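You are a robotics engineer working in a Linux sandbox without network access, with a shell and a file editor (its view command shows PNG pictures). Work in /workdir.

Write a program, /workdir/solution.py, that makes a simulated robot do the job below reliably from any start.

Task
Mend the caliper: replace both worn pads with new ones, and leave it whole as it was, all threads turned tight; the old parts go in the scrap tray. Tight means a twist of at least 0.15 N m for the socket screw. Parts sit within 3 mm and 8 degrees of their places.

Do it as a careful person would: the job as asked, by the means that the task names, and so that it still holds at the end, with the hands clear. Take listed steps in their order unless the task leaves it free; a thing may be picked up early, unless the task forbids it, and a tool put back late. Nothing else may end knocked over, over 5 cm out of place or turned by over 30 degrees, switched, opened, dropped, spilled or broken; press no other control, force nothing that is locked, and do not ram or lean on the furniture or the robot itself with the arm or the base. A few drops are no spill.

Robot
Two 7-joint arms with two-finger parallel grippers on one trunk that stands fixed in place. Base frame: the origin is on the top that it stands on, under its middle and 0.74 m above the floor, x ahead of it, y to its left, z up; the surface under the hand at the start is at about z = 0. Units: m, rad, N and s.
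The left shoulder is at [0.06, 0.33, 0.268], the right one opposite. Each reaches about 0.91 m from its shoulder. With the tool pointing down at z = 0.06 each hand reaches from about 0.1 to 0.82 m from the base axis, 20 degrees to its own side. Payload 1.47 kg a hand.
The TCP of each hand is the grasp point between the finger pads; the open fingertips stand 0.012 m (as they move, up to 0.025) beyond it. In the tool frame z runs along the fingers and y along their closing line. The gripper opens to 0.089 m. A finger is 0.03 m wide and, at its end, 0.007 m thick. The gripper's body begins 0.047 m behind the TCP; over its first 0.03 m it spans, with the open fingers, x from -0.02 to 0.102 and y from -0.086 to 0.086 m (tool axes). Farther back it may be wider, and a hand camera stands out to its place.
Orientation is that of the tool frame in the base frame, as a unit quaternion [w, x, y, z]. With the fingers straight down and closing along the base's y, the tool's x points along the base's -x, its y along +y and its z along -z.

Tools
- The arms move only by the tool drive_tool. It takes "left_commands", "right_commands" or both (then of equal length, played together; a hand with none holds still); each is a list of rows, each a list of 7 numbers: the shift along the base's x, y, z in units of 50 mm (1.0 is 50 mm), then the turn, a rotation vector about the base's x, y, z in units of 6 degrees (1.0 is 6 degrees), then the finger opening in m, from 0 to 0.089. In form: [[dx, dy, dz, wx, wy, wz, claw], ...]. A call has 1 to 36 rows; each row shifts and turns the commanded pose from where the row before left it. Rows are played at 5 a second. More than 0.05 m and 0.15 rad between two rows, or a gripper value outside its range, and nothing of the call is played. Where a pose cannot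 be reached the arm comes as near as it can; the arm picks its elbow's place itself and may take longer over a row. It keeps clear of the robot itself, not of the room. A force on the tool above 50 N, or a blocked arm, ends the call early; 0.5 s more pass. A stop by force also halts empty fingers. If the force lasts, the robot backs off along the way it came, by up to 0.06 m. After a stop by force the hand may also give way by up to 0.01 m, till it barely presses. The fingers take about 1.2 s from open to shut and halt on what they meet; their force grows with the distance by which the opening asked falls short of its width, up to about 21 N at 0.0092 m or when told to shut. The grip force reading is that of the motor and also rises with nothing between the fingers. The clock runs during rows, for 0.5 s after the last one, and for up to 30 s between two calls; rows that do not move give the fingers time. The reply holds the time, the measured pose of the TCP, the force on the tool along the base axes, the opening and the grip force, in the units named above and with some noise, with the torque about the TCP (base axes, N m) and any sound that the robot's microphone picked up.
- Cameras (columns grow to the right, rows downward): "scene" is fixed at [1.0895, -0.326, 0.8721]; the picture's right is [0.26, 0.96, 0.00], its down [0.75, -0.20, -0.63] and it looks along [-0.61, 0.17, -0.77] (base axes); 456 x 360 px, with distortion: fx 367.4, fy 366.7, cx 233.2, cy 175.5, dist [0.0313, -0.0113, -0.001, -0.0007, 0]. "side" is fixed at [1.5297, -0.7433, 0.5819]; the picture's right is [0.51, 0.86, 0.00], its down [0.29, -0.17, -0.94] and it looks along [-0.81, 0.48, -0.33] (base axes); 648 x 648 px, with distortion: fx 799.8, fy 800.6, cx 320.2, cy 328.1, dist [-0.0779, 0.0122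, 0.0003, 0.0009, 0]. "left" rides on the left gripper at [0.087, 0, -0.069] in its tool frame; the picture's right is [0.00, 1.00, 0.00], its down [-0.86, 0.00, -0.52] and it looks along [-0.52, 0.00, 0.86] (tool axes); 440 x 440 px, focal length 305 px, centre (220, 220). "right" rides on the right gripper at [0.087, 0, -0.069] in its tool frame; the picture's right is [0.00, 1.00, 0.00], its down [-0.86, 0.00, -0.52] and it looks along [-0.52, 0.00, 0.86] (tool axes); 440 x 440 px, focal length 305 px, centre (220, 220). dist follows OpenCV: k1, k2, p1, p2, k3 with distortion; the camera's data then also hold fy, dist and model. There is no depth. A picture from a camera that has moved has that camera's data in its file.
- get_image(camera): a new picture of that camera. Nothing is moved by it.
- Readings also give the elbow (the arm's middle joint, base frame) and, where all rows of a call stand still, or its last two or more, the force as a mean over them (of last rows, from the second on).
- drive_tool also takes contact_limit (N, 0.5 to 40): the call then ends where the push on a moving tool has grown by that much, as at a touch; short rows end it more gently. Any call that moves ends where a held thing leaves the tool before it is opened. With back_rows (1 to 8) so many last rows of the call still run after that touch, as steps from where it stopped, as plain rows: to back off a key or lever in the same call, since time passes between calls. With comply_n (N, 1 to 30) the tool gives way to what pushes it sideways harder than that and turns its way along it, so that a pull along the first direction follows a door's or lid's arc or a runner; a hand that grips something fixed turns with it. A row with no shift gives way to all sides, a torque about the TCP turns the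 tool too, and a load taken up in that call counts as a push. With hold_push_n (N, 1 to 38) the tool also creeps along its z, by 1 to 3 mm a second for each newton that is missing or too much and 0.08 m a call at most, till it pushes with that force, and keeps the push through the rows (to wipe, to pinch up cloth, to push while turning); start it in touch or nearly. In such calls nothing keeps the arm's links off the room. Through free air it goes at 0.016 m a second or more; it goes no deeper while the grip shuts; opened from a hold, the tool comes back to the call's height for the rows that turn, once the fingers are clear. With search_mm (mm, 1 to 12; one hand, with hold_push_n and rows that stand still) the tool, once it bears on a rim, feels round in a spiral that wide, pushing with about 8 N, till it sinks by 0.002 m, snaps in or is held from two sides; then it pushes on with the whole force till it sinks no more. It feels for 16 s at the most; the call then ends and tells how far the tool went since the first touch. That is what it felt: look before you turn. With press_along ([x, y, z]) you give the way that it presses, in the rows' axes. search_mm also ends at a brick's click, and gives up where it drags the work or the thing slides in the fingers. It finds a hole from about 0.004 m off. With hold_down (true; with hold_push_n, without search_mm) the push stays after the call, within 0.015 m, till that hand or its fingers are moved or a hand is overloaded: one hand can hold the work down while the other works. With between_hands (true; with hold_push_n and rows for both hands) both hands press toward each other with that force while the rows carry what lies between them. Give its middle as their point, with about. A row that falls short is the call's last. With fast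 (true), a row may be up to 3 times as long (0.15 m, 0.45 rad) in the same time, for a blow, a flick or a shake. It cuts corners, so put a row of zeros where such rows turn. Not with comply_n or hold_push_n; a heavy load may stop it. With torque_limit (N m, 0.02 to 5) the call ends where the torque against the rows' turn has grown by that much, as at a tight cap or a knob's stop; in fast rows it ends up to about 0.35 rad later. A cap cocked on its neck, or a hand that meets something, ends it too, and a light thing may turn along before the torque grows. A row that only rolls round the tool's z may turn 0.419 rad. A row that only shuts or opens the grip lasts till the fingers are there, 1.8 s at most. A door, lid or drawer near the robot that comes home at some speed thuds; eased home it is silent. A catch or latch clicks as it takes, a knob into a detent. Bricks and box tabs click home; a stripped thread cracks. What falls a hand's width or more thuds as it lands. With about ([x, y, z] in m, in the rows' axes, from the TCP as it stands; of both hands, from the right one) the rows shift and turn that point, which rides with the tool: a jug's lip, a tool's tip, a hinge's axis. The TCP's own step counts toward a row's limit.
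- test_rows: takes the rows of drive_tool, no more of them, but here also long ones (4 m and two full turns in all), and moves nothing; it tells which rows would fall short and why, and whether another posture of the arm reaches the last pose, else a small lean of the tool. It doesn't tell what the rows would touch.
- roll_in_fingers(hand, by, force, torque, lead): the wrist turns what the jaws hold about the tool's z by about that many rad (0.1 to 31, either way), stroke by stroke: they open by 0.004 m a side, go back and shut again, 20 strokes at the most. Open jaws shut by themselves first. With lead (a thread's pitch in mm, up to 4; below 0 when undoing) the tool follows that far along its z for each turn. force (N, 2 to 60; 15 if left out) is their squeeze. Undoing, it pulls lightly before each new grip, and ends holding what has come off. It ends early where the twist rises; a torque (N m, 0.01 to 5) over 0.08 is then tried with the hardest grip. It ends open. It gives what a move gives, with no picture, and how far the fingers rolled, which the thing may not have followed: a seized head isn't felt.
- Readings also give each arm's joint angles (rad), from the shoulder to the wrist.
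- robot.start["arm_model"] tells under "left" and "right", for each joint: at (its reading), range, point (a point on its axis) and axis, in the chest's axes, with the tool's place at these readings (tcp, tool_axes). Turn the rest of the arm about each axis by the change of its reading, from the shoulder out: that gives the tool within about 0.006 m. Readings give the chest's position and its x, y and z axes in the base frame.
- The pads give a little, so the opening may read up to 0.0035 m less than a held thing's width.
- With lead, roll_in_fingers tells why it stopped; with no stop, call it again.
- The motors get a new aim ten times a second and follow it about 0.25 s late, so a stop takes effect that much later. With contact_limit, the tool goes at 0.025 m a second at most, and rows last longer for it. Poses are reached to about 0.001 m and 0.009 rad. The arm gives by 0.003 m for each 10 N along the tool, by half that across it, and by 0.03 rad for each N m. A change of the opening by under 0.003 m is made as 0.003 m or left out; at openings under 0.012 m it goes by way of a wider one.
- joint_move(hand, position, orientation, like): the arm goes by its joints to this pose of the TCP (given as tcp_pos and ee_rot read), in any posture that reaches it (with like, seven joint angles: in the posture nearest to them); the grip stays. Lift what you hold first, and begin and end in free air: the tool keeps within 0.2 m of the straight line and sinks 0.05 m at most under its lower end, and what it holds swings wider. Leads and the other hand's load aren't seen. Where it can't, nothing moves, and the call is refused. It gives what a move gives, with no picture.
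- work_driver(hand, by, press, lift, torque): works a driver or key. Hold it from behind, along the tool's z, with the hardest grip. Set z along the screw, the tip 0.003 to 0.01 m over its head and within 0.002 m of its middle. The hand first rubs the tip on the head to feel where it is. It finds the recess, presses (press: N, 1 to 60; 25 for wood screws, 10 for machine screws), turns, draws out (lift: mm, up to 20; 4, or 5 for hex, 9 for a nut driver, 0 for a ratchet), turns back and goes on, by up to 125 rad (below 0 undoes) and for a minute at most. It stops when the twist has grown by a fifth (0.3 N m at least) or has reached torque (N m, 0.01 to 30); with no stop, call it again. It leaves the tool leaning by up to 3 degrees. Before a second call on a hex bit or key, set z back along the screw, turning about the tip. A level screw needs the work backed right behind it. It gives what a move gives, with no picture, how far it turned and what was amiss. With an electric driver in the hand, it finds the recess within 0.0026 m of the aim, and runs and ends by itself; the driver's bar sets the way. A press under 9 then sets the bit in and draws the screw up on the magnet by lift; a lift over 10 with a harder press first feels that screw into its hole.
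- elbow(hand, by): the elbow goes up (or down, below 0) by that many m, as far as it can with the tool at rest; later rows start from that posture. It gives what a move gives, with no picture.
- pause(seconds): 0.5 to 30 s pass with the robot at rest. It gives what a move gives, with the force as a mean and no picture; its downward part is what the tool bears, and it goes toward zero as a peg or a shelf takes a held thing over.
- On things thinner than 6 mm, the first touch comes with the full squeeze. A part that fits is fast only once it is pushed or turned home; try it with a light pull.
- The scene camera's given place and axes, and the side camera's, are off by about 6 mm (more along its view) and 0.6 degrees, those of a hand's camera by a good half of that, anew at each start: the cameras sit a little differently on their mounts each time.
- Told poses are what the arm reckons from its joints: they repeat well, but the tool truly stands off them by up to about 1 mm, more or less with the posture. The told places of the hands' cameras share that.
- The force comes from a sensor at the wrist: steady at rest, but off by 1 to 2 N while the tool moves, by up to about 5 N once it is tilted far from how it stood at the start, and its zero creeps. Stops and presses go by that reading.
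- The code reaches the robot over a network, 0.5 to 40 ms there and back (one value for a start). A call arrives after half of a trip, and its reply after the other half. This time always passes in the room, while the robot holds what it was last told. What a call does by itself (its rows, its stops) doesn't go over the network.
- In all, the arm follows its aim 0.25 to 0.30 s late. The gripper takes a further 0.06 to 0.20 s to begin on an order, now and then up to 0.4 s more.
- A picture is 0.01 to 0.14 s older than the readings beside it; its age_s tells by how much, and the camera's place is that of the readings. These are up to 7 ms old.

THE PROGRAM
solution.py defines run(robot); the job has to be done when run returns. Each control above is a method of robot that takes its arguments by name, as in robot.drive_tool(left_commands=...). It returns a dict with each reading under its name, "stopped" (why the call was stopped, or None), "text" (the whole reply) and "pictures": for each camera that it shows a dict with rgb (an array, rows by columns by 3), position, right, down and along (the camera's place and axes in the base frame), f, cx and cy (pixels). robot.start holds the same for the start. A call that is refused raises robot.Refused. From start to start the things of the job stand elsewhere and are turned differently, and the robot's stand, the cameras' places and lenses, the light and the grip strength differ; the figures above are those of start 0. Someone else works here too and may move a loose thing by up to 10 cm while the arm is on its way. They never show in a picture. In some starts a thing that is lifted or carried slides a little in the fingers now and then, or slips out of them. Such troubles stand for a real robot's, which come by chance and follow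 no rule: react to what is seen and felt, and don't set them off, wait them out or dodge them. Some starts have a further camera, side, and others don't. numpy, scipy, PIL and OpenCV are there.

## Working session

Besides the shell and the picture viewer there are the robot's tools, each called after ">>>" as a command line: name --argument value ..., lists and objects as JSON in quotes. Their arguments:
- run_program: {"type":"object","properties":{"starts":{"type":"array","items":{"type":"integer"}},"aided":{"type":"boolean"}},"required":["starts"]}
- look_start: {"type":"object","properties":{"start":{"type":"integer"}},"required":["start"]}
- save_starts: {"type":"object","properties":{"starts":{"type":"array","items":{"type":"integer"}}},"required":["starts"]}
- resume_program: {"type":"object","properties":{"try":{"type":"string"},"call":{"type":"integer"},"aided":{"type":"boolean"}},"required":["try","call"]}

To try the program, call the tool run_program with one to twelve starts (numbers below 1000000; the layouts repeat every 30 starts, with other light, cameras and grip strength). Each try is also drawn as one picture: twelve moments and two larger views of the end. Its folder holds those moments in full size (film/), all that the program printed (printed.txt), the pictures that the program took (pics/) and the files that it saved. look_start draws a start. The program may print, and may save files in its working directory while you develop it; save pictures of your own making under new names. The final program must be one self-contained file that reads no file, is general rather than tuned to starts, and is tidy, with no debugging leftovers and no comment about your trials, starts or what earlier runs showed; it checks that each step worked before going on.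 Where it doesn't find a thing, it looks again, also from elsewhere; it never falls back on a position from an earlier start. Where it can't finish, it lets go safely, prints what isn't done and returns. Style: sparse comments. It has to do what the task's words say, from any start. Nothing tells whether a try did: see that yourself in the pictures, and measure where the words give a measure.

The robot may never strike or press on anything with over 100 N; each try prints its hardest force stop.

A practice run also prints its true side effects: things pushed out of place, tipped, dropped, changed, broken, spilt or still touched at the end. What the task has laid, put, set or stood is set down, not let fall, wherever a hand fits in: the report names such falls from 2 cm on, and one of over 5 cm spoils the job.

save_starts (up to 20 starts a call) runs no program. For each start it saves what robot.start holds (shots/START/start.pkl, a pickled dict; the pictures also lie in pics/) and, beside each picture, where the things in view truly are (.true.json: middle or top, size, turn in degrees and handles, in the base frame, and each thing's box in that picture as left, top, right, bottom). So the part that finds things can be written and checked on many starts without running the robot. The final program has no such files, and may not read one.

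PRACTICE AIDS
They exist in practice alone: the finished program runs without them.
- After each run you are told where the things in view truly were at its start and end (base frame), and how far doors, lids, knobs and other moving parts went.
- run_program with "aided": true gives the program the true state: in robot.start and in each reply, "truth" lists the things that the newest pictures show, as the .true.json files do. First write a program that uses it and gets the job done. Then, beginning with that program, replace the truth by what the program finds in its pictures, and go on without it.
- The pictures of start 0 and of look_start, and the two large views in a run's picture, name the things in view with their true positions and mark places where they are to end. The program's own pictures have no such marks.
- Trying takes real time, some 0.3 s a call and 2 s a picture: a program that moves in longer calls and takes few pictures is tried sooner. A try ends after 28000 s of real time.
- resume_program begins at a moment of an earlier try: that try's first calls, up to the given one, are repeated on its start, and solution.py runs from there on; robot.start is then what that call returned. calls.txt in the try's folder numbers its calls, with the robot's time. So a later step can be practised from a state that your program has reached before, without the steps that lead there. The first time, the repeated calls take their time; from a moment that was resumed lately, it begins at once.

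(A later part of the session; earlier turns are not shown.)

```bash
cd /workdir && cat src/40_arm.py src/50_bench.py
```

```text
# ---------------------------------------------------------------- the arm

class Trouble(Exception):
    """A step did not work."""


OPEN = 0.089
ROBOT = [box(-55, 55, -55, 55, 0, 150), box(-70, 25, -25, 25, 150, 500), box(-140, 0, -25, 25, 500, 1000),
         box(-10, 130, 260, 400, 0, 330), box(-10, 130, -400, -260, 0, 330)]


def tip_at(opening):
    """How far the fingertips stand beyond the TCP."""
    return np.interp(opening, (0.025, 0.04, 0.06, 0.075, 0.089), (0.0253, 0.0243, 0.0214, 0.0177, 0.0125))


@cache
def hand_balls(opening):
    """Balls that fill the fingers, the gripper's body and the camera, in the tool frame."""
    side, tip = opening / 2 / MM, tip_at(opening) / MM
    finger = [(x, side + 3.3, tip - up, 3.2) for x in (-11.7, -6, 0, 6, 11.7) for up in (3.2, 8, 13)]
    finger += [(x, side + 6, tip - up, 6) for x in (-9, 0, 9) for up in (21, 29, 37)]
    finger += [(x, side + y, tip - up, r) for x in (-6, 6) for y, up, r in ((10, 46, 10), (17, 54, 10), (24, 62, 11))]
    finger += [(0, side / 2 + 32, -60, 20), (0, 25, -85, 32)]
    body = [(0, 0, -125, 52), (0, 0, -175, 47), (83, 0, -82, 30), (60, 0, -110, 28)]
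    return np.array(finger + [(x, -y, z, r) for x, y, z, r in finger] + body) * MM


def finger_boxes(opening):
    side, tip = opening / 2 / MM, tip_at(opening) / MM
    blocks = twinned('y', (-17, 17, side - 1.5, side + 9, tip - 45, tip + 1.5),
                     (-17, 17, side, side + 14, tip - 45, tip - 13), (-18, 18, side - 6, side + 40, -80, tip - 37))
    return [box(*b) for b in blocks]


def balls_at(T, balls):
    return np.c_[at(T, balls[:, :3]), balls[:, 3]]


class Arm:
    """One arm: its readings, its kinematics and its moves."""

    def __init__(self, robot, side):
        self.robot, self.side = robot, side
        model = robot.start['arm_model'][side]
        chest = pose(robot.start['chest position'], np.transpose(robot.start['chest axes']))
        self.zero, self.limits = np.array(model['at']), np.array(model['range'])
        self.points, self.axes = at(chest, model['point']), np.array(model['axis']) @ chest[:3, :3].T
        self.axes /= norm(self.axes, axis=1, keepdims=True)
        self.shoulder = self.points[1]
        self.mount = np.eye(4)
        self.note(robot.start)
        self.home, self.aim, self.claw = self.pose, self.pose, OPEN

    def note(self, reply):
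        def reading(name):
            return np.array(reply[f'{self.side}_{name}'], float)

        self.pose = pose(reading('tcp_pos'), Rotation.from_quat(np.roll(reading('ee_rot'), -1)).as_matrix())
        self.joints, self.opening = reading('joint angles'), float(reading('opening'))
        self.force = reading('mean force' if f'{self.side}_mean force' in reply else 'wrist_force')
        self.moment = reading('moment')
        self.stopped = reply['stopped']
        return reply

    def chain(self, joints):
        """The tool's pose and each joint's point and axis at these angles."""
        T, points, axes = np.eye(4), [], []
        for point, axis, angle in zip(self.points, self.axes, joints - self.zero):
            points.append(T[:3, :3] @ point + T[:3, 3])
            axes.append(T[:3, :3] @ axis)
            R = turn(axis * angle)
            T = T @ pose(point - R @ point, R)
        return T @ self.home, np.array(points), np.array(axes)

    def posture(self, T, seed=None, roll=2.7):
        """Joint angles for the pose T with the elbow up and room to every limit, or None."""
        wrist = at(T, -0.247 * Z) - self.shoulder
        if norm(wrist) > 0.73:
            return None
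        if seed is None:
            heading = np.arctan2(wrist[1], wrist[0]) * self.axes[0, 2]
            for bend in (0.8, -0.9):
                seed = np.array([heading, 2 * norm(wrist) - 0.8, 0, 3.4 - 2.8 * norm(wrist), 0, bend, 0])
                own, _, axes = self.chain(seed)
                seed[6] = yaw_of(inv(own) @ T) * (axes[6] @ own[:3, 2])
                joints = self.posture(T, seed, roll)
                if joints is not None:
                    break
            return joints
        joints = np.array(seed, float)
        for _ in range(30):
            own, points, axes = self.chain(joints)
            miss = gap_between(own, T) * [1, 1, 1, 0.3, 0.3, 0.3]
            J = np.vstack([np.cross(axes, own[:3, 3] - points).T, 0.3 * axes.T, 0.01 * np.eye(7)[2]])
            step = np.linalg.solve(J.T @ J + 1e-5 * np.eye(7), J.T @ np.r_[miss, -0.01 * joints[2]])
            joints += step / max(1, norm(step) / 0.5)
            if norm(step) < 0.005:
                break
        joints[6] = wrap(joints[6])
        lo, hi = self.limits.T + [[0.06], [-0.06]]
        good = norm(miss) < 0.002 and (joints > lo).all() and (joints < hi).all()
        return joints if good and abs(joints[6]) < roll and joints[3] > 0.7 else None

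    def link_balls(self, joints):
        tool, points, axes = self.chain(joints)
        wrist, flange = points[4], at(tool, -0.247 * Z)
        root = wrist - axes[4] * (axes[4] @ (wrist - points[3]))
        bracket = self.shoulder - np.sign(self.shoulder[1]) * axes[1] * 0.085
        out = (points[2] - self.shoulder) * 0.42
        way = [bracket, bracket + out, self.shoulder + out, points[2], points[3], root, wrist, flange]
        radii = (0.05, 0.05, 0.051, 0.078, 0.07, 0.058, 0.066)
        return tool, np.array([np.r_[a + (b - a) * k / 4, r] for a, b, r in zip(way, way[1:], radii) for k in range(5)])

    def jump(self, T, joints):
        """Goes by the joints to the pose T in the given posture."""
        middle = (self.joints + joints) / 2
        if norm(self.chain(middle)[0][:3, 3] - (self.pose + T)[:3, 3] / 2) > 0.17:
            self.jump(self.chain(middle)[0], middle)
            if self.stopped:
                return
        quaternion = np.roll(Rotation.from_matrix(T[:3, :3]).as_quat(), 1)
        try:
            self.note(self.robot.joint_move(hand=self.side, position=T[:3, 3].tolist(),
                                            orientation=quaternion.tolist(), like=list(map(float, joints))))
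            self.aim = self.pose if self.stopped else T
        except self.robot.Refused:
            way = [self.aim] + [self.chain(between)[0] for between in np.linspace(self.joints, joints, 12)[1:-1]] + [T]
            self.play([step for A, B in zip(way, way[1:]) for step in self.leg(A, B)])

    def play(self, steps, **options):
        """Plays steps, each a pose and an opening. True if nothing stopped them."""
        for first in range(0, len(steps), 36):
            rows = []
            for T, claw in steps[first:first + 36]:
                rows.append((gap_between(self.aim, T) / np.repeat([0.05, rad(6)], 3)).tolist() + [float(claw)])
                self.aim, self.claw = T, claw
            self.note(self.robot.drive_tool(**{f'{self.side}_commands': rows}, **options))
            if self.stopped:
                self.aim = self.pose
                return False
        return True

    def leg(self, A, B, step=0.035, claw=None):
        """Steps on the straight way from A to B."""
        gap = gap_between(A, B)
        count = int(np.ceil(max(norm(gap[:3]) / step, norm(gap[3:]) / 0.14, 1e-6) - 1e-9))
        return [(nudged(A, gap * k / count), self.claw if claw is None else claw) for k in range(1, count + 1)]

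    def roll(self, A, angle, step=0.4):
        """Steps that turn A about the upright through its TCP."""
        count = int(np.ceil(abs(angle) / step))
        return [(nudged(A, np.r_[0, 0, 0, 0, 0, angle * k / count]), self.claw) for k in range(1, count + 1)]

    def move(self, T, step=0.035, claw=None, **options):
        return self.play(self.leg(self.aim, T, step, claw), **options)

    def grip(self, claw):
        return self.play([(self.aim, claw)] * 2)

    def rest(self):
        return self.play([(self.aim, self.claw)] * 3)

    def settle(self, T, point, within=0.35 * MM):
        """Trims the aim until a point that rides with the tool is where T puts it. Gives the trim."""
        for _ in range(4):
            miss = at(T, point) - at(self.pose, point)
            if norm(miss[:2]) < within or norm(miss) > 0.006:
                break
            self.play([(nudged(self.aim, np.r_[miss, 0, 0, 0]), self.claw)] * 2)
        return self.aim[:3, 3] - T[:3, 3]

    def view(self):
        picture = self.robot.get_image(camera=self.side)['pictures'][self.side]
        return View(picture, self.mount, placed(self.pose, finger_boxes(self.opening)))

# ---------------------------------------------------------------- finding things and getting about

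class Thing:
    def __init__(self, name, shape, T, base=None):
        self.name, self.shape, self.pose, self.base = name, shape, T, base
        self.lost = False
        self.seats = [(base, inv(base.pose) @ T)] if base else []

    def root(self):
        return self.base.root() if self.base else self


def filled(shape, part, seats):
    for T in seats:
        shape = shape.joined(part, T)
    return shape


# how each thing looks at the start: shape, then the tint, height and width of its boldest patch, and its symmetry
FIRST_LOOKS = {
    'caliper': (CALIPER.joined(filled(BAR, SCREW, SCREWS_IN_BAR), BAR_SEAT), 'red', 0.08, 0.16, 180),
    'leaflet': (LEAFLET, 'red', 0.1, 0.3, 360),
    'tray': (TRAY, 'orange', 0.01, 0.17, 90),
    'holder': (HOLDER.joined(KEY, KEY_IN_HOLDER), 'yellow', 0.092, 0.05, 360),
    'rack': (filled(RACK, NEW_PAD, PADS_IN_RACK), 'blue', 0.05, 0.09, 360),
}
CAMERA_IN_TOOL = pose((0.087, 0, -0.069), turn(Y * -0.545) @ turn(Z * np.pi / 2))


class Bench:
    """What is known of the things on the bench, and the ways to look at them and to move among them."""

    def __init__(self, robot):
        self.robot = robot
        self.arms = [Arm(robot, side) for side in ('left', 'right')]
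        self.things, self.far, self.near = {}, [], []
        self.held, self.hold, self.grasp = None, None, None

    def add(self, name, shape, T, base=None):
        self.things[name] = Thing(name, shape, base.pose @ T if base else T, base)
        return self.things[name]

    def shift(self, thing, T):
        """Gives a thing a new pose; what sits in it goes along."""
        for other in self.things.values():
            if other.base is thing:
                self.shift(other, T @ inv(thing.pose) @ other.pose)
        thing.pose = T

    def boxes(self, *skip):
        """The boxes of all things but those to skip, the held one where the hand has it."""
        if self.held:
            self.held.pose = self.arm.pose @ self.hold
        return [b for t in self.things.values() if t not in skip and not t.lost for b in placed(t.pose, t.shape.boxes)]

    def obstacles(self):
        leaflet = self.things.get('leaflet')
        wide = placed(leaflet.pose, leaflet.shape.boxes) if leaflet else [box(215, 1100, -900, 900, 0, 270)]
        return self.boxes(self.held, leaflet) + grown(wide, 0.008) + [box(-500, 1500, -1200, 1200, -100, 0)]

    def room(self, postures, opening, loaded=False):
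        """The least gap between the arm, in any of the postures, and what stands around it."""
        hand = hand_balls(opening)
        if loaded and self.held:
            load = at(self.hold, self.held.shape.edges[::3, :3])
            hand = np.vstack([hand, np.c_[load, np.full(len(load), 0.004)]])
        tools, links = zip(*map(self.arm.link_balls, postures))
        hands, links = np.vstack([balls_at(T, hand) for T in tools]), np.vstack(links)
        return min(clearance(np.vstack([hands, links]), self.obstacles() + ROBOT[:3]), clearance(hands, ROBOT[3:]))

    def stations(self, T, joints):
        """Poses over T, each with its posture, from which a swing may start or at which it may end."""
        found = [(0, T, joints)]
        inward = (self.arm.shoulder - T[:3, 3]) * [1, 1, 0]
        for rise in (0.04, 0.08, 0.13, 0.2):
            for pull in (0, 0.4, 0.8):
                A = pose(Z * rise + inward / norm(inward) * rise * pull) @ T
                posture = self.arm.posture(A, joints, 3.0)
                if posture is not None:
                    found.append((rise, A, posture))
                    break
        return found

    def route(self, T, opening):
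        """A way to T: the pose to rise to, then the pose and posture to swing to. None if there is no clear one."""
        arm = self.arm
        goal = arm.posture(T, roll=2.9)
        if goal is None or self.room([goal], opening) < -0.004:
            return None
        if np.abs(goal - arm.joints).max() < 0.3 and self.room(np.linspace(arm.joints, goal, 4)[1:], opening, True) > 0:
            return arm.aim, None, None
        best = np.clip(self.room([arm.joints, goal], opening, True), -0.015, 0) - 0.002, None
        ends = itertools.product(self.stations(arm.aim, arm.joints), self.stations(T, goal))
        for (_, A, first), (_, B, last) in sorted(ends, key=lambda pair: pair[0][0] + pair[1][0]):
            swing = np.linspace(first, last, 24)
            heights = [arm.chain(joints)[0][2, 3] for joints in swing]
            if min(heights) > min(A[2, 3], B[2, 3]) - 0.04:
                room = self.room(np.vstack([swing, (arm.joints + first) / 2, (last + goal) / 2]), opening, True)
                if room > best[0] + 0.001:
                    best = room, (A, B, last)
                if room > 0.012:
                    break
        return best[1]

    def travel(self, T, claw=None, route=None):
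        """Takes the hand to T through free air: straight if that is near, else up, across by the joints and down."""
        arm = self.arm
        route = route or self.route(T, max(arm.opening, claw or 0))
        if route is None:
            raise Trouble('there is no clear way for the arm')
        A, B, last = route
        if A is not arm.aim:
            arm.move(A)
            self.check_move()
        if B is not None:
            arm.jump(B, last)
            self.check_move()
        if B is not T or claw not in (None, arm.claw):
            arm.move(T, claw=claw)
            self.check_move()
        if norm(arm.pose[:3, 3] - T[:3, 3]) > 0.008:
            raise Trouble('the arm fell short of its place')

    def approach(self, T, by, claw=None):
        """Moves straight to T if that is close, else travels to the pose by first."""
        gap = gap_between(self.arm.aim, T)
        if norm(gap[:2]) > 0.04 or abs(gap[2]) > 0.07 or norm(gap[3:]) > 0.25:
            self.travel(by, claw)
        if norm(gap_between(self.arm.aim, T) / spread_of(1, 1, 1, 1, 1, 1)) > 1:
            self.arm.move(T)
            self.check_move()

    def rise(self, height, step=0.035):
        """Takes the hand straight up to that height, if it is lower."""
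        if height > self.arm.aim[2, 3]:
            self.arm.move(raised(self.arm.aim, height - self.arm.aim[2, 3]), step)
            self.check_move()

    def lose(self, part, reason):
        part.base, part.lost = None, True
        raise Trouble(f'the {part.name} {reason}')

    def check_hold(self):
        arm, part = self.arm, self.held
        if part and (arm.opening < max(self.grasp.width - 0.0045, MM) or 'left the tool' in (arm.stopped or '')):
            part.pose, self.held = arm.pose @ self.hold, None
            self.lose(part, 'has slipped out of the fingers')

    def check_move(self):
        self.check_hold()
        if self.arm.stopped:
            raise Trouble(f'the arm was stopped: {self.arm.stopped}')

    def look(self, target, distance, avoid=()):
        """A picture of a point from that distance, from a bearing unlike those of the views to avoid."""
        choices = []
        for yaw, tilt in itertools.product(rad(np.arange(0, 360, 30)), rad((0, 15, 30, -15))):
            T = flat(0, 0, yaw) @ DOWN @ spin(Y * tilt)
            camera = T @ CAMERA_IN_TOOL
            T = pose(target - at(camera, np.array([0, -0.12, 1]) * distance)) @ T
            joints = self.arm.posture(T)
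            if joints is not None:
                alike = sum(max(camera[:3, 0] @ view.camera[:3, 0], 0) for view in avoid)
                choices.append((0.3 * np.abs(joints - self.arm.joints).max() + abs(tilt - 0.3) + 2 * alike, T, joints))
        for _, T, joints in sorted(choices, key=lambda choice: choice[0]):
            route = self.room([joints], self.arm.opening, True) > 0.015 and self.route(T, self.arm.opening)
            if route:
                self.travel(T, route=route)
                return self.arm.view()
        return None

    def fixed_views(self):
        names = [name for name in self.robot.start['pictures'] if name not in ('left', 'right')]
        return [View(self.robot.get_image(camera=name)['pictures'][name]) for name in names]

    def guesses(self, name, views):
        """Poses on the bench that a thing may have, each with its score, the best first."""
        shape, tint, height, width, period = FIRST_LOOKS[name]
        step = max(0.009, width / 18)
        region = (self.things['caliper'].pose[:2, 3], 0.55) if self.things else ((0.6, 0), 0.8)
        found = []
        for x, y in likely_spots(views, tint, height, width, *region):
            _, T = scan(shape, yawed(flat(x, y, 0), np.arange(0, period, 12)),
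                        grid(X, Y, max(0.045, width * 0.45), step), views, blur=step)
            found.append(scan(shape, yawed(T, np.arange(-9, 10, 3)), grid(X, Y, 0.016, 0.004), views, blur=0.006))
        return sorted(found, key=lambda pair: -pair[0])

    def find_caliper(self):
        """Finds the caliper, picks the arm for it and parks the other one."""
        self.far = [View(picture) for picture in self.robot.start['pictures'].values()]
        for self.arm in self.arms:
            self.rise(0.42)
        score, T = self.guesses('caliper', self.far)[0]
        if score < 0.55:
            for self.arm in self.arms:
                self.far += filter(None, [self.look(np.array([0.45, self.arm.shoulder[1] * 0.8, 0]), 0.55)])
                self.park()
            self.far += self.fixed_views()
            score, T = self.guesses('caliper', self.far)[0]
        if score < 0.4:
            raise Trouble('the caliper is not to be seen')
        self.add('caliper', CALIPER, T)
        self.arm, worker = sorted(self.arms, key=lambda arm: -norm(arm.shoulder - T[:3, 3]))
        self.park()
        self.arm = worker

    def overviews(self):
        """Yields the sets of views to search in: first those at hand, then more from round the caliper."""
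        for k, (x, y) in enumerate(((0, 0), (0.27, 0), (-0.27, 0), (0, 0.27), (0, -0.27), (0.3, 0.25), (-0.3, -0.25))):
            if k >= len(self.near):
                self.near.append(self.look(at(self.things['caliper'].pose, (x, y, 0)), 0.55, [*filter(None, self.near)]))
                self.far += self.fixed_views() if k == 0 else []
            if k == len(self.near) - 1:
                yield [*filter(None, self.near)]
                yield [*filter(None, self.near)] + self.far

    def find_leaflet(self):
        for views in self.overviews():
            score, T = self.guesses('leaflet', views)[0]
            trace('leaflet', len(views), score, T[:2, 3], np.degrees(yaw_of(T)))
            if score > 0.6:
                return self.add('leaflet', LEAFLET, T)
        raise Trouble('the leaflet is not to be seen')

    def find(self, name):
        """Tries the likely places of a thing, each with a look from close by."""
        shape, tried = FIRST_LOOKS[name][0], []
        for views in self.overviews():
            for score, T in self.guesses(name, views):
                if score < 0.5 or any(norm(T[:3, 3] - other) < 0.05 for other in tried):
                    continue
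                tried.append(T[:3, 3])
                view = self.look(T[:3, 3], 0.33)
                if view:
                    _, T = search(shape, yawed(T, np.arange(0, 360, 10)), [view], 0.06, self.boxes())
                    fits = [sight(shape, way, view, STANDING, self.boxes()) for way in yawed(T, (0, 180))]
                    T, share = max(fits, key=lambda fit: fit[1])
                    trace('find', name, len(views), score, tried[-1], [round(float(f[1]), 2) for f in fits], T[:2, 3], np.degrees(yaw_of(T)))
                    if share > 0.55:
                        return self.add(name, shape, T)
        raise Trouble(f'the {name} is not to be seen')

    def park(self):
        side = np.sign(self.arm.shoulder[1])
        T = flat(0.2, side * 0.64, np.pi + side * 1.15, 0.45) @ DOWN
        if norm(self.arm.pose[:3, 3] - T[:3, 3]) > 0.2:
            self.arm.jump(T, self.arm.posture(T))
            self.check_move()

    def calibrate(self):
        """Finds how the hand camera sits on its mount, from views of the caliper all round."""
        caliper, arm = self.things['caliper'], self.arm
        heading = np.arctan2(*(caliper.pose[:3, 3] - arm.shoulder)[1::-1])
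        for height in (0.24, 0.22):
            way = 1 if arm.joints[6] * arm.axes[6, 2] > 0 else -1
            poses = [pose(caliper.pose[:3, 3]) @ flat(0, 0, heading) @ flat(0, y, np.pi + way * angle, height) @ DOWN
                     for y, angle in ((-0.04, 2.1), (0.04, 0.7), (-0.04, -0.7), (0.04, -2.1))]
            self.travel(poses[0])
            views = [arm.view()]
            for T in poses[1:]:
                steps = arm.roll(arm.aim, gap_between(arm.aim, T)[5])
                arm.play(steps + arm.leg(steps[-1][0], T) + [(T, arm.claw)])
                self.check_move()
                views.append(arm.view())
            result = mount_from(FIRST_LOOKS['caliper'][0], caliper.pose, views)
            if result:
                arm.mount, caliper.pose = result
                return
        raise Trouble('the hand camera could not be gauged')
```

```bash
cd /workdir && cat src/60_handling.py src/65_keeping.py
```

```text
# ---------------------------------------------------------------- picking and placing

Grip = namedtuple('Grip', 'tool point width claw cost')
HOVER, NEAR = 0.09, 0.032
IN_PLACE = spread_of(1.5, 1.5, 0.4, 0.1, 0.1, 0.7)
FUMBLES = np.array([(0, 0, 0), (0, 0, 0), (1, 0, 0), (-1, 0, 0), (0, 1, 0), (0, -1, 0),
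                    (1, 1, 0), (-1, -1, 0), (1, -1, 0), (-1, 1, 0)]) * 1.2 * MM


def grips(height, closing, width, depth, leans, cost=0.0):
    """Grips round a point on a part's z, closing along its 'x' or 'y', leaning about the closing line."""
    found = []
    for flip, lean in itertools.product((0, np.pi), sorted({s * rad(a) for a in leans for s in (-1, 1)})):
        tip = (depth - 4 * abs(np.sin(lean))) * MM
        tool = (flat(0, 0, flip + (closing == 'x') * np.pi / 2, height * MM) @ DOWN @ spin(Y * lean)
                @ pose((0.0108 * np.sin(lean), 0, tip - tip_at(width * MM))))
        found.append(Grip(tool, Z * height * MM, width * MM, (width + 9) * MM, cost + abs(lean) + 2 * lean ** 2))
    return found


PAD_GRIPS = grips(61, 'x', 30, 6.5, (0, 10, 20, 30, 45)) + grips(62, 'y', 5, 6.5, (0, 8, 15, 23, 32, 42), 0.6)
GRIPS = {
    BAR: grips(13, 'x', 24, 8, (0, 10, 20)),
    SPRING: grips(11, 'x', 35, 7, (0, 10, 20, 45)) + grips(12, 'y', 10.5, 6.5, (0, 10), 0.6),
    WORN_PAD: PAD_GRIPS,
    NEW_PAD: PAD_GRIPS,
    KEY: grips(85, 'y', 18, 16, (0, 10, 20)),
}


def over(T, height):
    """The tool pose T drawn back upward, square to its closing line."""
    way = Z - T[:3, 1] * T[2, 1]
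    return pose(way / norm(way) * height) @ T


class Handler(Bench):
    """Takes parts and sets them down, looking before each touch."""

    def locate(self, thing, view):
        """Finds a thing again in a fresh picture, and looks further if it has been moved. True if it had been."""
        before = thing.pose
        if thing.name == 'caliper':
            T, share = sight(thing.shape, before, view, IN_PLACE, self.boxes(thing))
            if share > 0.4:
                self.shift(thing, T)
            return False
        carried = [t for t in self.things.values() if t.base is thing and t.shape is not WORN_PAD]
        shape, others = thing.shape, self.boxes(thing, *carried)
        for part in carried:
            shape = shape.joined(part.shape, inv(before) @ part.pose)
        T, share = sight(shape, before, view, STANDING, others)
        trace('locate', thing.name, share, gap_between(before, T))
        views = [view]
        while share < 0.55:
            turns = np.arange(-40, 41, 8) if len(views) < 3 else np.arange(0, 360, 8)
            _, T = search(shape, yawed(before, turns), views[-2:], 0.125, others)
            T, share = refine(shape, T, views[-1:], STANDING, others)
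            trace('searched', thing.name, share, gap_between(before, T))
            if share < 0.55:
                self.rise(0.2)
                view = self.look(before[:3, 3], 0.33, views) if len(views) < 4 else None
                if view is None and thing.shape in GRIPS:
                    self.lose(thing, 'is not where it was')
                if view is None:
                    raise Trouble(f'the {thing.name} is not to be found')
                views.append(view)
        for twin in self.things.values():
            if twin is not thing and twin.shape is thing.shape and norm((twin.pose - T)[:3, 3]) < 0.01:
                twin.pose = before
        self.shift(thing, T)
        moved = gap_between(before, T)
        return norm(moved[:3]) > 0.025 or norm(moved[3:]) > 0.2

    def reaches(self, T, grip):
        """How awkward it is to come down to the tool pose T with this grip; None if that can't be done."""
        balls = np.vstack([hand_balls(grip.claw), hand_balls(grip.width + MM)])
        if T[2, 2] > -0.4 or (balls[:, :3] @ T[2, :3] - balls[:, 3]).min() < -T[2, 3]:
            return None
        low = self.arm.posture(T)
        high = None if low is None else self.arm.posture(over(T, HOVER), low)
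        if high is None:
            return None
        hands = np.vstack([balls_at(over(T, h), balls) for h in (0, 0.008, 0.02, 0.045, HOVER)])
        links = np.vstack([self.arm.link_balls(joints)[1] for joints in (low, high)])
        if min(clearance(np.vstack([hands, links]), self.obstacles() + ROBOT[:3]), clearance(hands, ROBOT[3:])) < 0:
            return None
        both = np.array([low, high])
        strains = [0.95 - both[:, 3].min(), 2 * (both[:, 3].max() - 2.75), np.abs(both[:, 4]).max() - 1,
                   -0.6 - both[:, 5].min(), -1.5 * (T[2, 0] + 0.2)]
        return 0.05 * low[6] ** 2 + np.maximum(strains, 0).sum()

    def plan(self, part, places, choice):
        """The best grip that suits the part where it is and at one of the places (cost, pose), with that place."""
        start, best = part.pose, (np.inf, None, None)
        starts = [(grip, 0 if part is self.held else self.reaches(start @ grip.tool, grip)) for grip in choice]
        pairs = [(grip.cost + effort + cost, grip, T) for grip, effort in starts if effort is not None
                 for cost, T in places]
        for cost, grip, T in sorted(pairs, key=lambda pair: pair[0]):
            if cost >= best[0]:
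                break
            cost += 0.5 * max((T @ grip.tool - grip.tool)[2, 2], 0)
            if cost < best[0]:
                part.pose = T
                effort = self.reaches(T @ grip.tool, grip)
                if effort is not None and cost + effort < best[0]:
                    best = cost + effort, grip, T
        part.pose = start
        return best[1:]

    def inspect(self, part, view):
        """Finds a part in a fresh picture. True if it is not where it was thought to be."""
        if part.base is None:
            return self.locate(part, view)
        if self.locate(part.root(), view):
            return True
        T, share = sight(part.shape, part.pose, view, spread_of(1.2, 1.2, 0.5, 1, 0.5, 1), self.boxes(part))
        trace('inspect', part.name, share, gap_between(part.pose, T))
        if share < 0.3:
            self.lose(part, 'is not in its place')
        if share > 0.45:
            part.pose = T
        return False

    def take(self, part, places, choice=None):
        """Picks a part up with a grip that suits one of the places, and gives that place."""
        arm, choice = self.arm, GRIPS[part.shape] if choice is None else choice
        for _ in range(5):
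            grip, place = self.plan(part, places(), choice)
            if grip is None:
                raise Trouble(f'no grip suits the {part.name}')
            trace('take', part.name, grip.width, np.round(grip.tool[:3, 2], 2), place[:3, 3])
            self.travel(over(part.pose @ grip.tool, HOVER), grip.claw)
            for height in (HOVER,) if part.root().name == 'caliper' else (HOVER, NEAR):
                T = part.pose @ grip.tool
                if height < HOVER:
                    self.approach(over(T, height), over(T, HOVER), grip.claw)
                if self.inspect(part, arm.view()):
                    break
            else:
                if self.pinch(part.pose @ grip.tool, grip):
                    self.lift(part, grip)
                    return place
                choice = [other._replace(cost=other.cost + 0.6 * (other is grip)) for other in choice]
            self.rise(T[2, 3] + HOVER)
        self.lose(part, 'could not be gripped')

    def pinch(self, T, grip):
        """Comes down to the tool pose T and shuts the fingers. True if they then stand at the grip's width."""
        arm = self.arm
        self.approach(over(T, NEAR), over(T, HOVER), grip.claw)
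        T = pose(arm.settle(over(T, NEAR), Z * 0.02, 0.6 * MM)) @ T
        there = arm.move(T, 0.004, contact_limit=7)
        if not there and norm(gap_between(arm.pose, T)[:3]) < 1.8 * MM:
            there = arm.move(over(arm.pose, MM))
        if there and arm.grip(0) and -0.004 < arm.opening - grip.width < 0.002:
            return True
        trace('missed', arm.stopped, arm.opening, gap_between(arm.pose, T), arm.force)
        arm.grip(grip.claw)
        arm.move(over(T, NEAR))
        return False

    def lift(self, part, grip):
        arm = self.arm
        seen = inv(arm.pose) @ part.pose
        slide = gap_between(inv(grip.tool), seen)
        self.held, self.hold, self.grasp = part, nudged(inv(grip.tool), slide * [1, 0, 1, 0, 1, 0]), grip
        top = raised(arm.aim, HOVER)
        trace('gripped', arm.opening, slide, arm.force)
        if not arm.move(raised(arm.aim, 0.016), 0.004, contact_limit=16):
            trace('lift stopped', arm.stopped, arm.force)
            self.check_hold()
            self.release(part.base)
            raise Trouble(f'the {part.name} does not come free')
        part.base = None
        arm.move(top, 0.02)
        self.check_move()

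    def gauge(self, view):
        """Looks whether the part has slid in the fingers, and if so how it lies now. True if it has swung far."""
        arm, part, point = self.arm, self.held, self.grasp.point
        T = arm.pose @ self.hold
        across = arm.pose[:3, 1]
        along = np.cross(across, Z) / norm(np.cross(across, Z))
        axes = pose(at(T, point), np.c_[along, across, np.cross(along, across)])
        fitted, share = refine(part.shape, T, [view], spread_of(0.4, 0.3, 1.5, 0.4, 1, 0.4), axes=axes)
        to_beat = share + 0.08
        for swing in sorted(range(-80, 81, 4), key=abs):
            if share > 0.74 or swing == -16 and share > 0.58:
                break
            _, slid = scan(part.shape, [axes @ spin(Y * rad(swing)) @ inv(axes) @ T],
                           grid(along, Z, 0.0075, 0.75 * MM) - Z * 0.003, [view], blur=0.5 * MM)
            slid, better = refine(part.shape, slid, [view], spread_of(1.5, 0.5, 1.5, 0.7, 2, 0.7), axes=axes)
            if better > to_beat:
                trace('gauge wide', swing, share, better, gap_between(T, slid))
                fitted, share, to_beat = slid, better, better + 0.03
        change = gap_between(inv(axes) @ T, inv(axes) @ fitted)
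        swung = abs(change[4]) > 0.09
        # a part may sag or swing in the fingers, but it does not climb
        climbed = (at(fitted, point) - at(arm.pose @ inv(self.grasp.tool), point))[2] > 1.5 * MM and not swung
        trace('gauge', part.name, share, change, arm.opening, climbed)
        if share > 0.4 and not climbed and (np.abs(change) > spread_of(1.5, 1.5, 1.5, 1.5, 1.2, 1.5)).any():
            trace('SLID')
            self.hold = inv(arm.pose) @ fitted
        return share > 0.4 and swung

    def tool_for(self, target):
        """The tool pose that brings the held part to target, if the arm has room there."""
        T = target @ inv(self.hold)
        joints = self.arm.posture(T, roll=2.9)
        if joints is None or self.room([joints], self.arm.opening) < -0.002:
            raise Trouble(f'there is no room to set the {self.held.name} down as it is held')
        return T

    def lower(self, target, entry):
        """Brings the held part down to target by feel, from entry above it. Gives how far short it stopped."""
        arm = self.arm
        T = self.tool_for(target)
        self.approach(raised(T, entry), raised(T, entry + 0.012))
        T = pose(arm.settle(raised(T, entry), self.hold[:3, 3], 0.45 * MM)) @ T
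        marks = [(entry - 0.012, 0.0015), (0.006, 0.004), (-0.004, 0.001)] if entry > 0.025 else [(-0.004, 0.001)]
        steps, last = [], arm.aim
        for height, step in marks:
            steps += arm.leg(last, raised(T, height), step)
            last = raised(T, height)
        arm.play(steps, contact_limit=5)
        self.check_hold()
        short = (arm.pose @ self.hold)[2, 3] - target[2, 3]
        trace('lowered', self.held.name, short, arm.stopped, arm.force, gap_between(target, arm.pose @ self.hold))
        return short

    def release(self, base):
        arm, part = self.arm, self.held
        part.pose, part.base, self.held = arm.pose @ self.hold, base, None
        arm.grip(self.grasp.claw)
        arm.play(arm.leg(arm.aim, raised(arm.aim, 0.02), 0.01) + arm.leg(raised(arm.aim, 0.02), raised(arm.aim, HOVER)))
        self.check_move()
        if base and base.shape is CALIPER:
            self.inspect(part, arm.view())

    def put(self, base, place, entry, slack=3.5 * MM):
        """Sets the held part down at a place in base's frame, or on the bench if there is no base."""
        arm, part = self.arm, self.held
        part.seats += [(base, place)] if base else []
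        for attempt, offset in enumerate(FUMBLES):
            for _ in range(3):
                self.travel(raised(self.tool_for(base.pose @ place if base else place), entry + 0.012))
                view = arm.view()
                swung = self.gauge(view)
                if base and base.shape is TRAY:
                    place, swung = pose(place[:3, 3], (inv(base.pose) @ arm.pose @ self.hold)[:3, :3]), False
                if not swung and not (base and self.locate(base, view)):
                    break
            target = (base.pose @ place if base else place) @ pose(offset)
            short = self.lower(target, entry)
            if not base and short < slack:
                self.hold = inv(arm.pose) @ raised(arm.pose @ self.hold, -short)
            if short < slack and (part.shape is not KEY or not base or attempt > 2 or not self.locate(base, arm.view())):
                return self.release(base)
            self.rise((target @ inv(self.hold))[2, 3] + entry + 0.012, 0.01)
        raise Trouble(f'the {part.name} does not go into its place')

# ---------------------------------------------------------------- parts that have gone astray

# pairs of faces to pinch: their middle (mm), the axis across them, their distance (mm) and a cost
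PAD_FACES = [((0, 0, 61), 0, 30, 0.2), ((0, 0, 61), 1, 5, 0.5), ((0, 0, 34), 2, 68, 0),
             ((-33, 0, 26), 2, 52, 0.5), ((33, 0, 26), 2, 52, 0.5)]
FACES = {
    NEW_PAD: PAD_FACES + [((0, 9, 40), 0, 84, 0)],
    WORN_PAD: PAD_FACES,
    KEY: [((0, 0, 85), 0, 70, 0), ((0, 0, 85), 1, 18, 0), ((0, 0, 85), 2, 20, 0.3)],
    SPRING: [((0, 0, 11), 0, 35, 0), ((0, 0, 12), 1, 10.5, 0.3), ((0, 0, 0.4), 0, 80, 0.3)],
    BAR: [((0, 0, 10), 0, 24, 0)],
}
# the ways to lie, as degrees about x from upright, those nearest to upright first
RESTS = {NEW_PAD: (-90, 90), WORN_PAD: (-90, 90), KEY: (86,), SPRING: (0, 90, 180), BAR: (0, 90, 180)}


class Keeper(Handler):
    """Finds parts that were dropped or knocked, and gives each part a safe place."""

    def free_places(self, part, angle=0):
        """Places on the bench in the midst of the other things and clear of them, each with a cost."""
        centre, cell = self.things['caliper'].pose[:3, 3] * [1, 1, 0], 0.005

        def cells(points):
            return np.clip((points - centre)[..., :2] / cell + 150, 0, 299).astype(np.int32)

        prints = [cells(at(B, CORNERS * half)) for B, half in self.boxes(part)]
        free = cv2.fillConvexPoly(np.zeros((300, 300), np.uint8), cv2.convexHull(np.vstack(prints)), 1)
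        free = cv2.dilate(free, np.ones((7, 7)))
        for corners in prints + [cells(at(B, CORNERS * half)) for B, half in ROBOT]:
            cv2.fillConvexPoly(free, cv2.convexHull(corners), 0)
        gaps = cv2.distanceTransform(free, cv2.DIST_L2, 5) * cell
        spots, places = centre + grid(X, Y, 0.4, 0.02), []
        for swing in rad(np.arange(-180, 180, 30)):
            T = flat(0, 0, yaw_of(part.pose) + swing) @ part.shape.lying(angle)
            under = cells(spots[:, None] + at(T, part.shape.edges[::4, :3]))
            gap = gaps[under[..., 1], under[..., 0]].min(1)
            costs = norm(spots - centre, axis=1) + 12 * np.maximum(0.05 - gap, 0) + 0.05 * abs(swing)
            places += [(costs[k], pose(spots[k]) @ T) for k in np.argsort(costs)[:25] if gap[k] > 0.015]
        return places

    def tray_places(self, tilts):
        """Ways to rest a pad on its lower edge in the tray, tilted so far that it lies down gently."""
        tray = self.things['tray']
        others = [at(t.pose, t.shape.middle) for t in self.things.values() if t.base is tray]
        places = []
        for quarter, face, tilt, back in itertools.product(range(4), (0, 1), tilts, (-0.068, -0.034, 0)):
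            foot = tray.pose @ flat(0, 0, quarter * np.pi / 2, 0.004) @ pose((0, back, 0))
            middle = at(foot, Y * 0.034)
            stacked = any(norm((middle - other)[:2]) < 0.062 for other in others)
            T = foot @ pose(Z * (0.003 + 0.003 * (1 - face) + 0.01 * stacked)) @ spin(X * -rad(tilt))
            cost = max(56 - tilt, 0) / 40 + 0.5 * stacked + 0.4 * (back == -0.034)
            places.append((cost, T @ flat(0, 0, face * np.pi)))
        return places

    def pad_seats(self, pad, base, seats):
        """Those of the seats in base that hold no other pad."""
        pads = [t for t in self.things.values() if t.shape in (NEW_PAD, WORN_PAD) and t is not pad and t.base is base]
        return [seat for seat in seats if all(norm((base.pose @ seat - t.pose)[:3, 3]) > 0.025 for t in pads)]

    def homes(self, part):
        """Where a part may wait: places (cost, pose) by the thing that takes it there, or None for the bench."""
        caliper, tray, holder, rack = (self.things[name] for name in ('caliper', 'tray', 'holder', 'rack'))
        if part.shape is WORN_PAD:
            return {tray: self.tray_places((90, 75, 56, 40, 20))}
        if part.shape is KEY:
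            angles = np.arange(0, 360, 30)
            return {holder: list(zip(2.0 * (angles % 180 > 0), yawed(holder.pose @ KEY_IN_HOLDER, angles)))}
        if part.shape is NEW_PAD:
            slots = PADS_IN_RACK + [spin(Z * np.pi) @ T for T in PADS_IN_RACK]
            return {base: [(0, base.pose @ T) for T in self.pad_seats(part, base, seats)]
                    for base, seats in ((caliper, NEW_PAD_SEATS), (rack, slots))}
        return {None: self.free_places(part)[::4]}

    def stops(self, part):
        """Places to lay a part down another way round, best where the hand can then lean in from its top end."""
        places = []
        for k, angle in enumerate(RESTS[part.shape]):
            for cost, T in self.free_places(part, angle)[::5] if angle else ():
                top, heading = at(T, np.array(FACES[part.shape][0][0]) * MM), np.arctan2(T[1, 2], T[0, 2])
                tool = flat(*top[:2], heading, 0.03) @ DOWN @ spin(Y * rad(58)) @ pose(Z * -0.02)
                if norm(gap_between(part.pose, T)[3:]) > 1:
                    cramped = self.reaches(tool, GRIPS[part.shape][0]) is None
                    places.append((cost + 6 + 6 * k + 2 * cramped, T))
        return places

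    def set_down(self, base, places):
        """Sets the held part down at the best of the places that its grip allows. True if there was one."""
        place = self.plan(self.held, places, [self.grasp._replace(tool=inv(self.hold))])[1]
        if place is not None:
            try:
                entry = 0.054 if base and base.shape is CALIPER else 0.037 if base else 0.02
                self.put(base, inv(base.pose) @ place if base else place, entry, 0.008 if base else 0.014)
            except Trouble as trouble:
                trace('set_down', trouble)
                if not self.held:
                    raise
                self.rise(0.2, 0.01)
        return not self.held

    def bring_home(self, part):
        """Sets the held part down where it may wait or, if the grip does not allow that, on the bench."""
        if any(self.set_down(*home) for home in self.homes(part).items()) or self.set_down(None, self.stops(part)):
            return
        if any(self.set_down(None, self.free_places(part, angle)[::4]) for angle in (-60, 60, -30, 30, 0)):
            self.lose(part, 'had to be left to tip over')
        raise Trouble(f'there is no room to set the {part.name} down')

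    def pinches(self, part):
        """Grips for a part however it lies: on each pair of its faces, as deep as the fingers get there."""
        found, obstacles = [], self.obstacles()
        for point, axis, width, cost in FACES[part.shape]:
            point, width = np.array(point) * MM, width * MM
            claw = min(width + 0.009, OPEN)
            for way, lean, aside in itertools.product((1, -1), rad((0, -30, 30, -42, 42, -54, 54, -64, 64)),
                                                      (0, -7, 7, -11, 11, -13.5, 13.5)):
                y = way * part.pose[:3, axis]
                if abs(y[2]) > 0.65:
                    break
                x = np.cross(y, -Z) / norm(np.cross(y, -Z))
                tips = pose(at(part.pose, point), np.c_[x, y, np.cross(x, y)]) @ spin(Y * lean) @ pose(X * aside * MM)
                depths = (depth for depth in (8, 5, 3, 1.5, 0) if clearance(
                    balls_at(tips @ pose(Z * (depth * MM - tip_at(claw))), hand_balls(claw)), obstacles) > 0.4 * MM)
                for depth in itertools.islice(depths, 2):
                    tool = inv(part.pose) @ tips @ pose(Z * (depth * MM - tip_at(width)))
                    effort = cost + 0.15 * (8 - depth) + 0.003 * aside ** 2 + 0.3 * abs(lean)
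                    found.append(Grip(tool, point, width, claw, effort))
        return found

    def ground(self, points):
        """How high the known things reach over each point."""
        boxes = self.boxes(self.things['leaflet'])
        local, halves = in_boxes(boxes, points)
        tops = np.array([B[2, 3] + np.abs(B[2, :3]) @ half for B, half in boxes])
        return ((np.abs(local[:, :2]) < halves[:, :2]).all(1) * tops[:, None]).max(0)

    def spot(self, part, centre, span, views):
        """The best fit of a part in one of its seats or lying near centre: its merit, edge share, pose and base."""
        shape, others = part.shape, self.boxes()
        twins = [b for t in self.things.values() if t.shape is shape and not t.lost for b in placed(t.pose, shape.boxes)]
        views = [view.without(grown(twins, MM)) for view in views]
        bare = [view.without(grown(others, 2 * MM)) for view in views]
        shifts = grid(X, Y, span, 0.006)
        shifts[:, 2] = self.ground(centre + shifts)
        starts = [scan(shape, [part.pose], np.outer(np.arange(0, 0.2, 0.003), -Z), views, blur=4 * MM)[1]]
        fits = [(0, 0, part.pose, None)]

        def note(T, share, level, base=None):
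            points = at(T, shape.edges[:, :3])
            gap = clearance(np.c_[points, np.zeros(len(points))], others)
            if base or min(gap, points[:, 2].min()) > -0.003 and (level or gap < 0.006):
                score = scan(shape, [T], np.zeros((1, 3)), views, others, MM)[0]
                fits.append((score + share + 0.05 * bool(base) - 0.2 * (not level), share, T, base))

        for angle, on_bench in itertools.product(RESTS[shape], (True, False)):
            some = shifts[(shifts[:, 2] == 0) == on_bench]
            if len(some):
                poses = [T @ shape.lying(angle) for T in yawed(pose(centre), np.arange(0, 360, 12))]
                starts.append(scan(shape, poses, some, bare if on_bench else views, blur=4 * MM)[1])
                _, T = search(shape, starts[-1:], views, 0.006, others)
                note(*refine(shape, T, views, STANDING, others), on_bench)
        for start in starts:
            note(*climb(shape, start, views, others), False)
        for base, seat in part.seats:
            note(*refine(shape, base.pose @ seat, views, spread_of(1.5, 1.5, 0.7, 2, 0.7, 1.5), others), True, base)
        trace('spot', part.name, [(round(float(f[0]), 2), round(float(f[1]), 2)) for f in fits])
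        return max(fits, key=lambda fit: fit[0])

    def views_of(self, point, distance):
        views = []
        for _ in range(3):
            views += filter(None, [self.look(point, distance, views)])
        return views

    def hunt(self, part):
        """Looks for a lost part from several sides, first where it was last and then all round."""
        last, best = at(part.pose, part.shape.middle) * [1, 1, 0], (0.9, 0, None, None)
        self.arm.grip(OPEN)
        for shift in sorted(grid(X, Y, 0.18, 0.18), key=norm):
            merit, _, T, _ = self.spot(part, last + shift, 0.15, self.views_of(last + shift + Z * 0.03, 0.32))
            if merit > 0.75:
                middle = at(T, part.shape.middle)
                fit = self.spot(part, middle * [1, 1, 0], 0.024, self.views_of(middle, 0.22))
                best = max(best, fit, key=lambda fit: fit[0])
                trace('hunt', part.name, fit[0], fit[1], fit[3] and fit[3].name, at(fit[2], part.shape.middle), np.round(fit[2][:3, :3].T, 2).tolist())
            if best[0] > 1.05:
                break
        if best[2] is None:
            raise Trouble(f'the {part.name} is lost')
        part.pose, part.base, part.lost = best[2], best[3], False

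    def recover(self):
        """Sets down what the hand holds, finds what is lost and stands up what has fallen over."""
        self.rise(0.2, 0.01)
        tray = self.things['tray']
        for part in sorted(self.things.values(), key=lambda part: part is not self.held):
            if part.lost:
                self.hunt(part)
                if part.shape is WORN_PAD and np.abs(at(inv(tray.pose) @ part.pose, part.shape.middle)).max() < 0.07:
                    part.base = tray
            for _ in range(4):
                if part is not self.held:
                    if part.base or upright(part.pose):
                        break
                    # a pad swings down in the fingers, so any grip that could stand it up will do
                    swings = self.free_places(part)[::8] if part.shape is NEW_PAD else []
                    self.take(part, lambda: sum(self.homes(part).values(), self.stops(part) + swings), self.pinches(part))
                    self.gauge(self.arm.view())
                self.bring_home(part)
```

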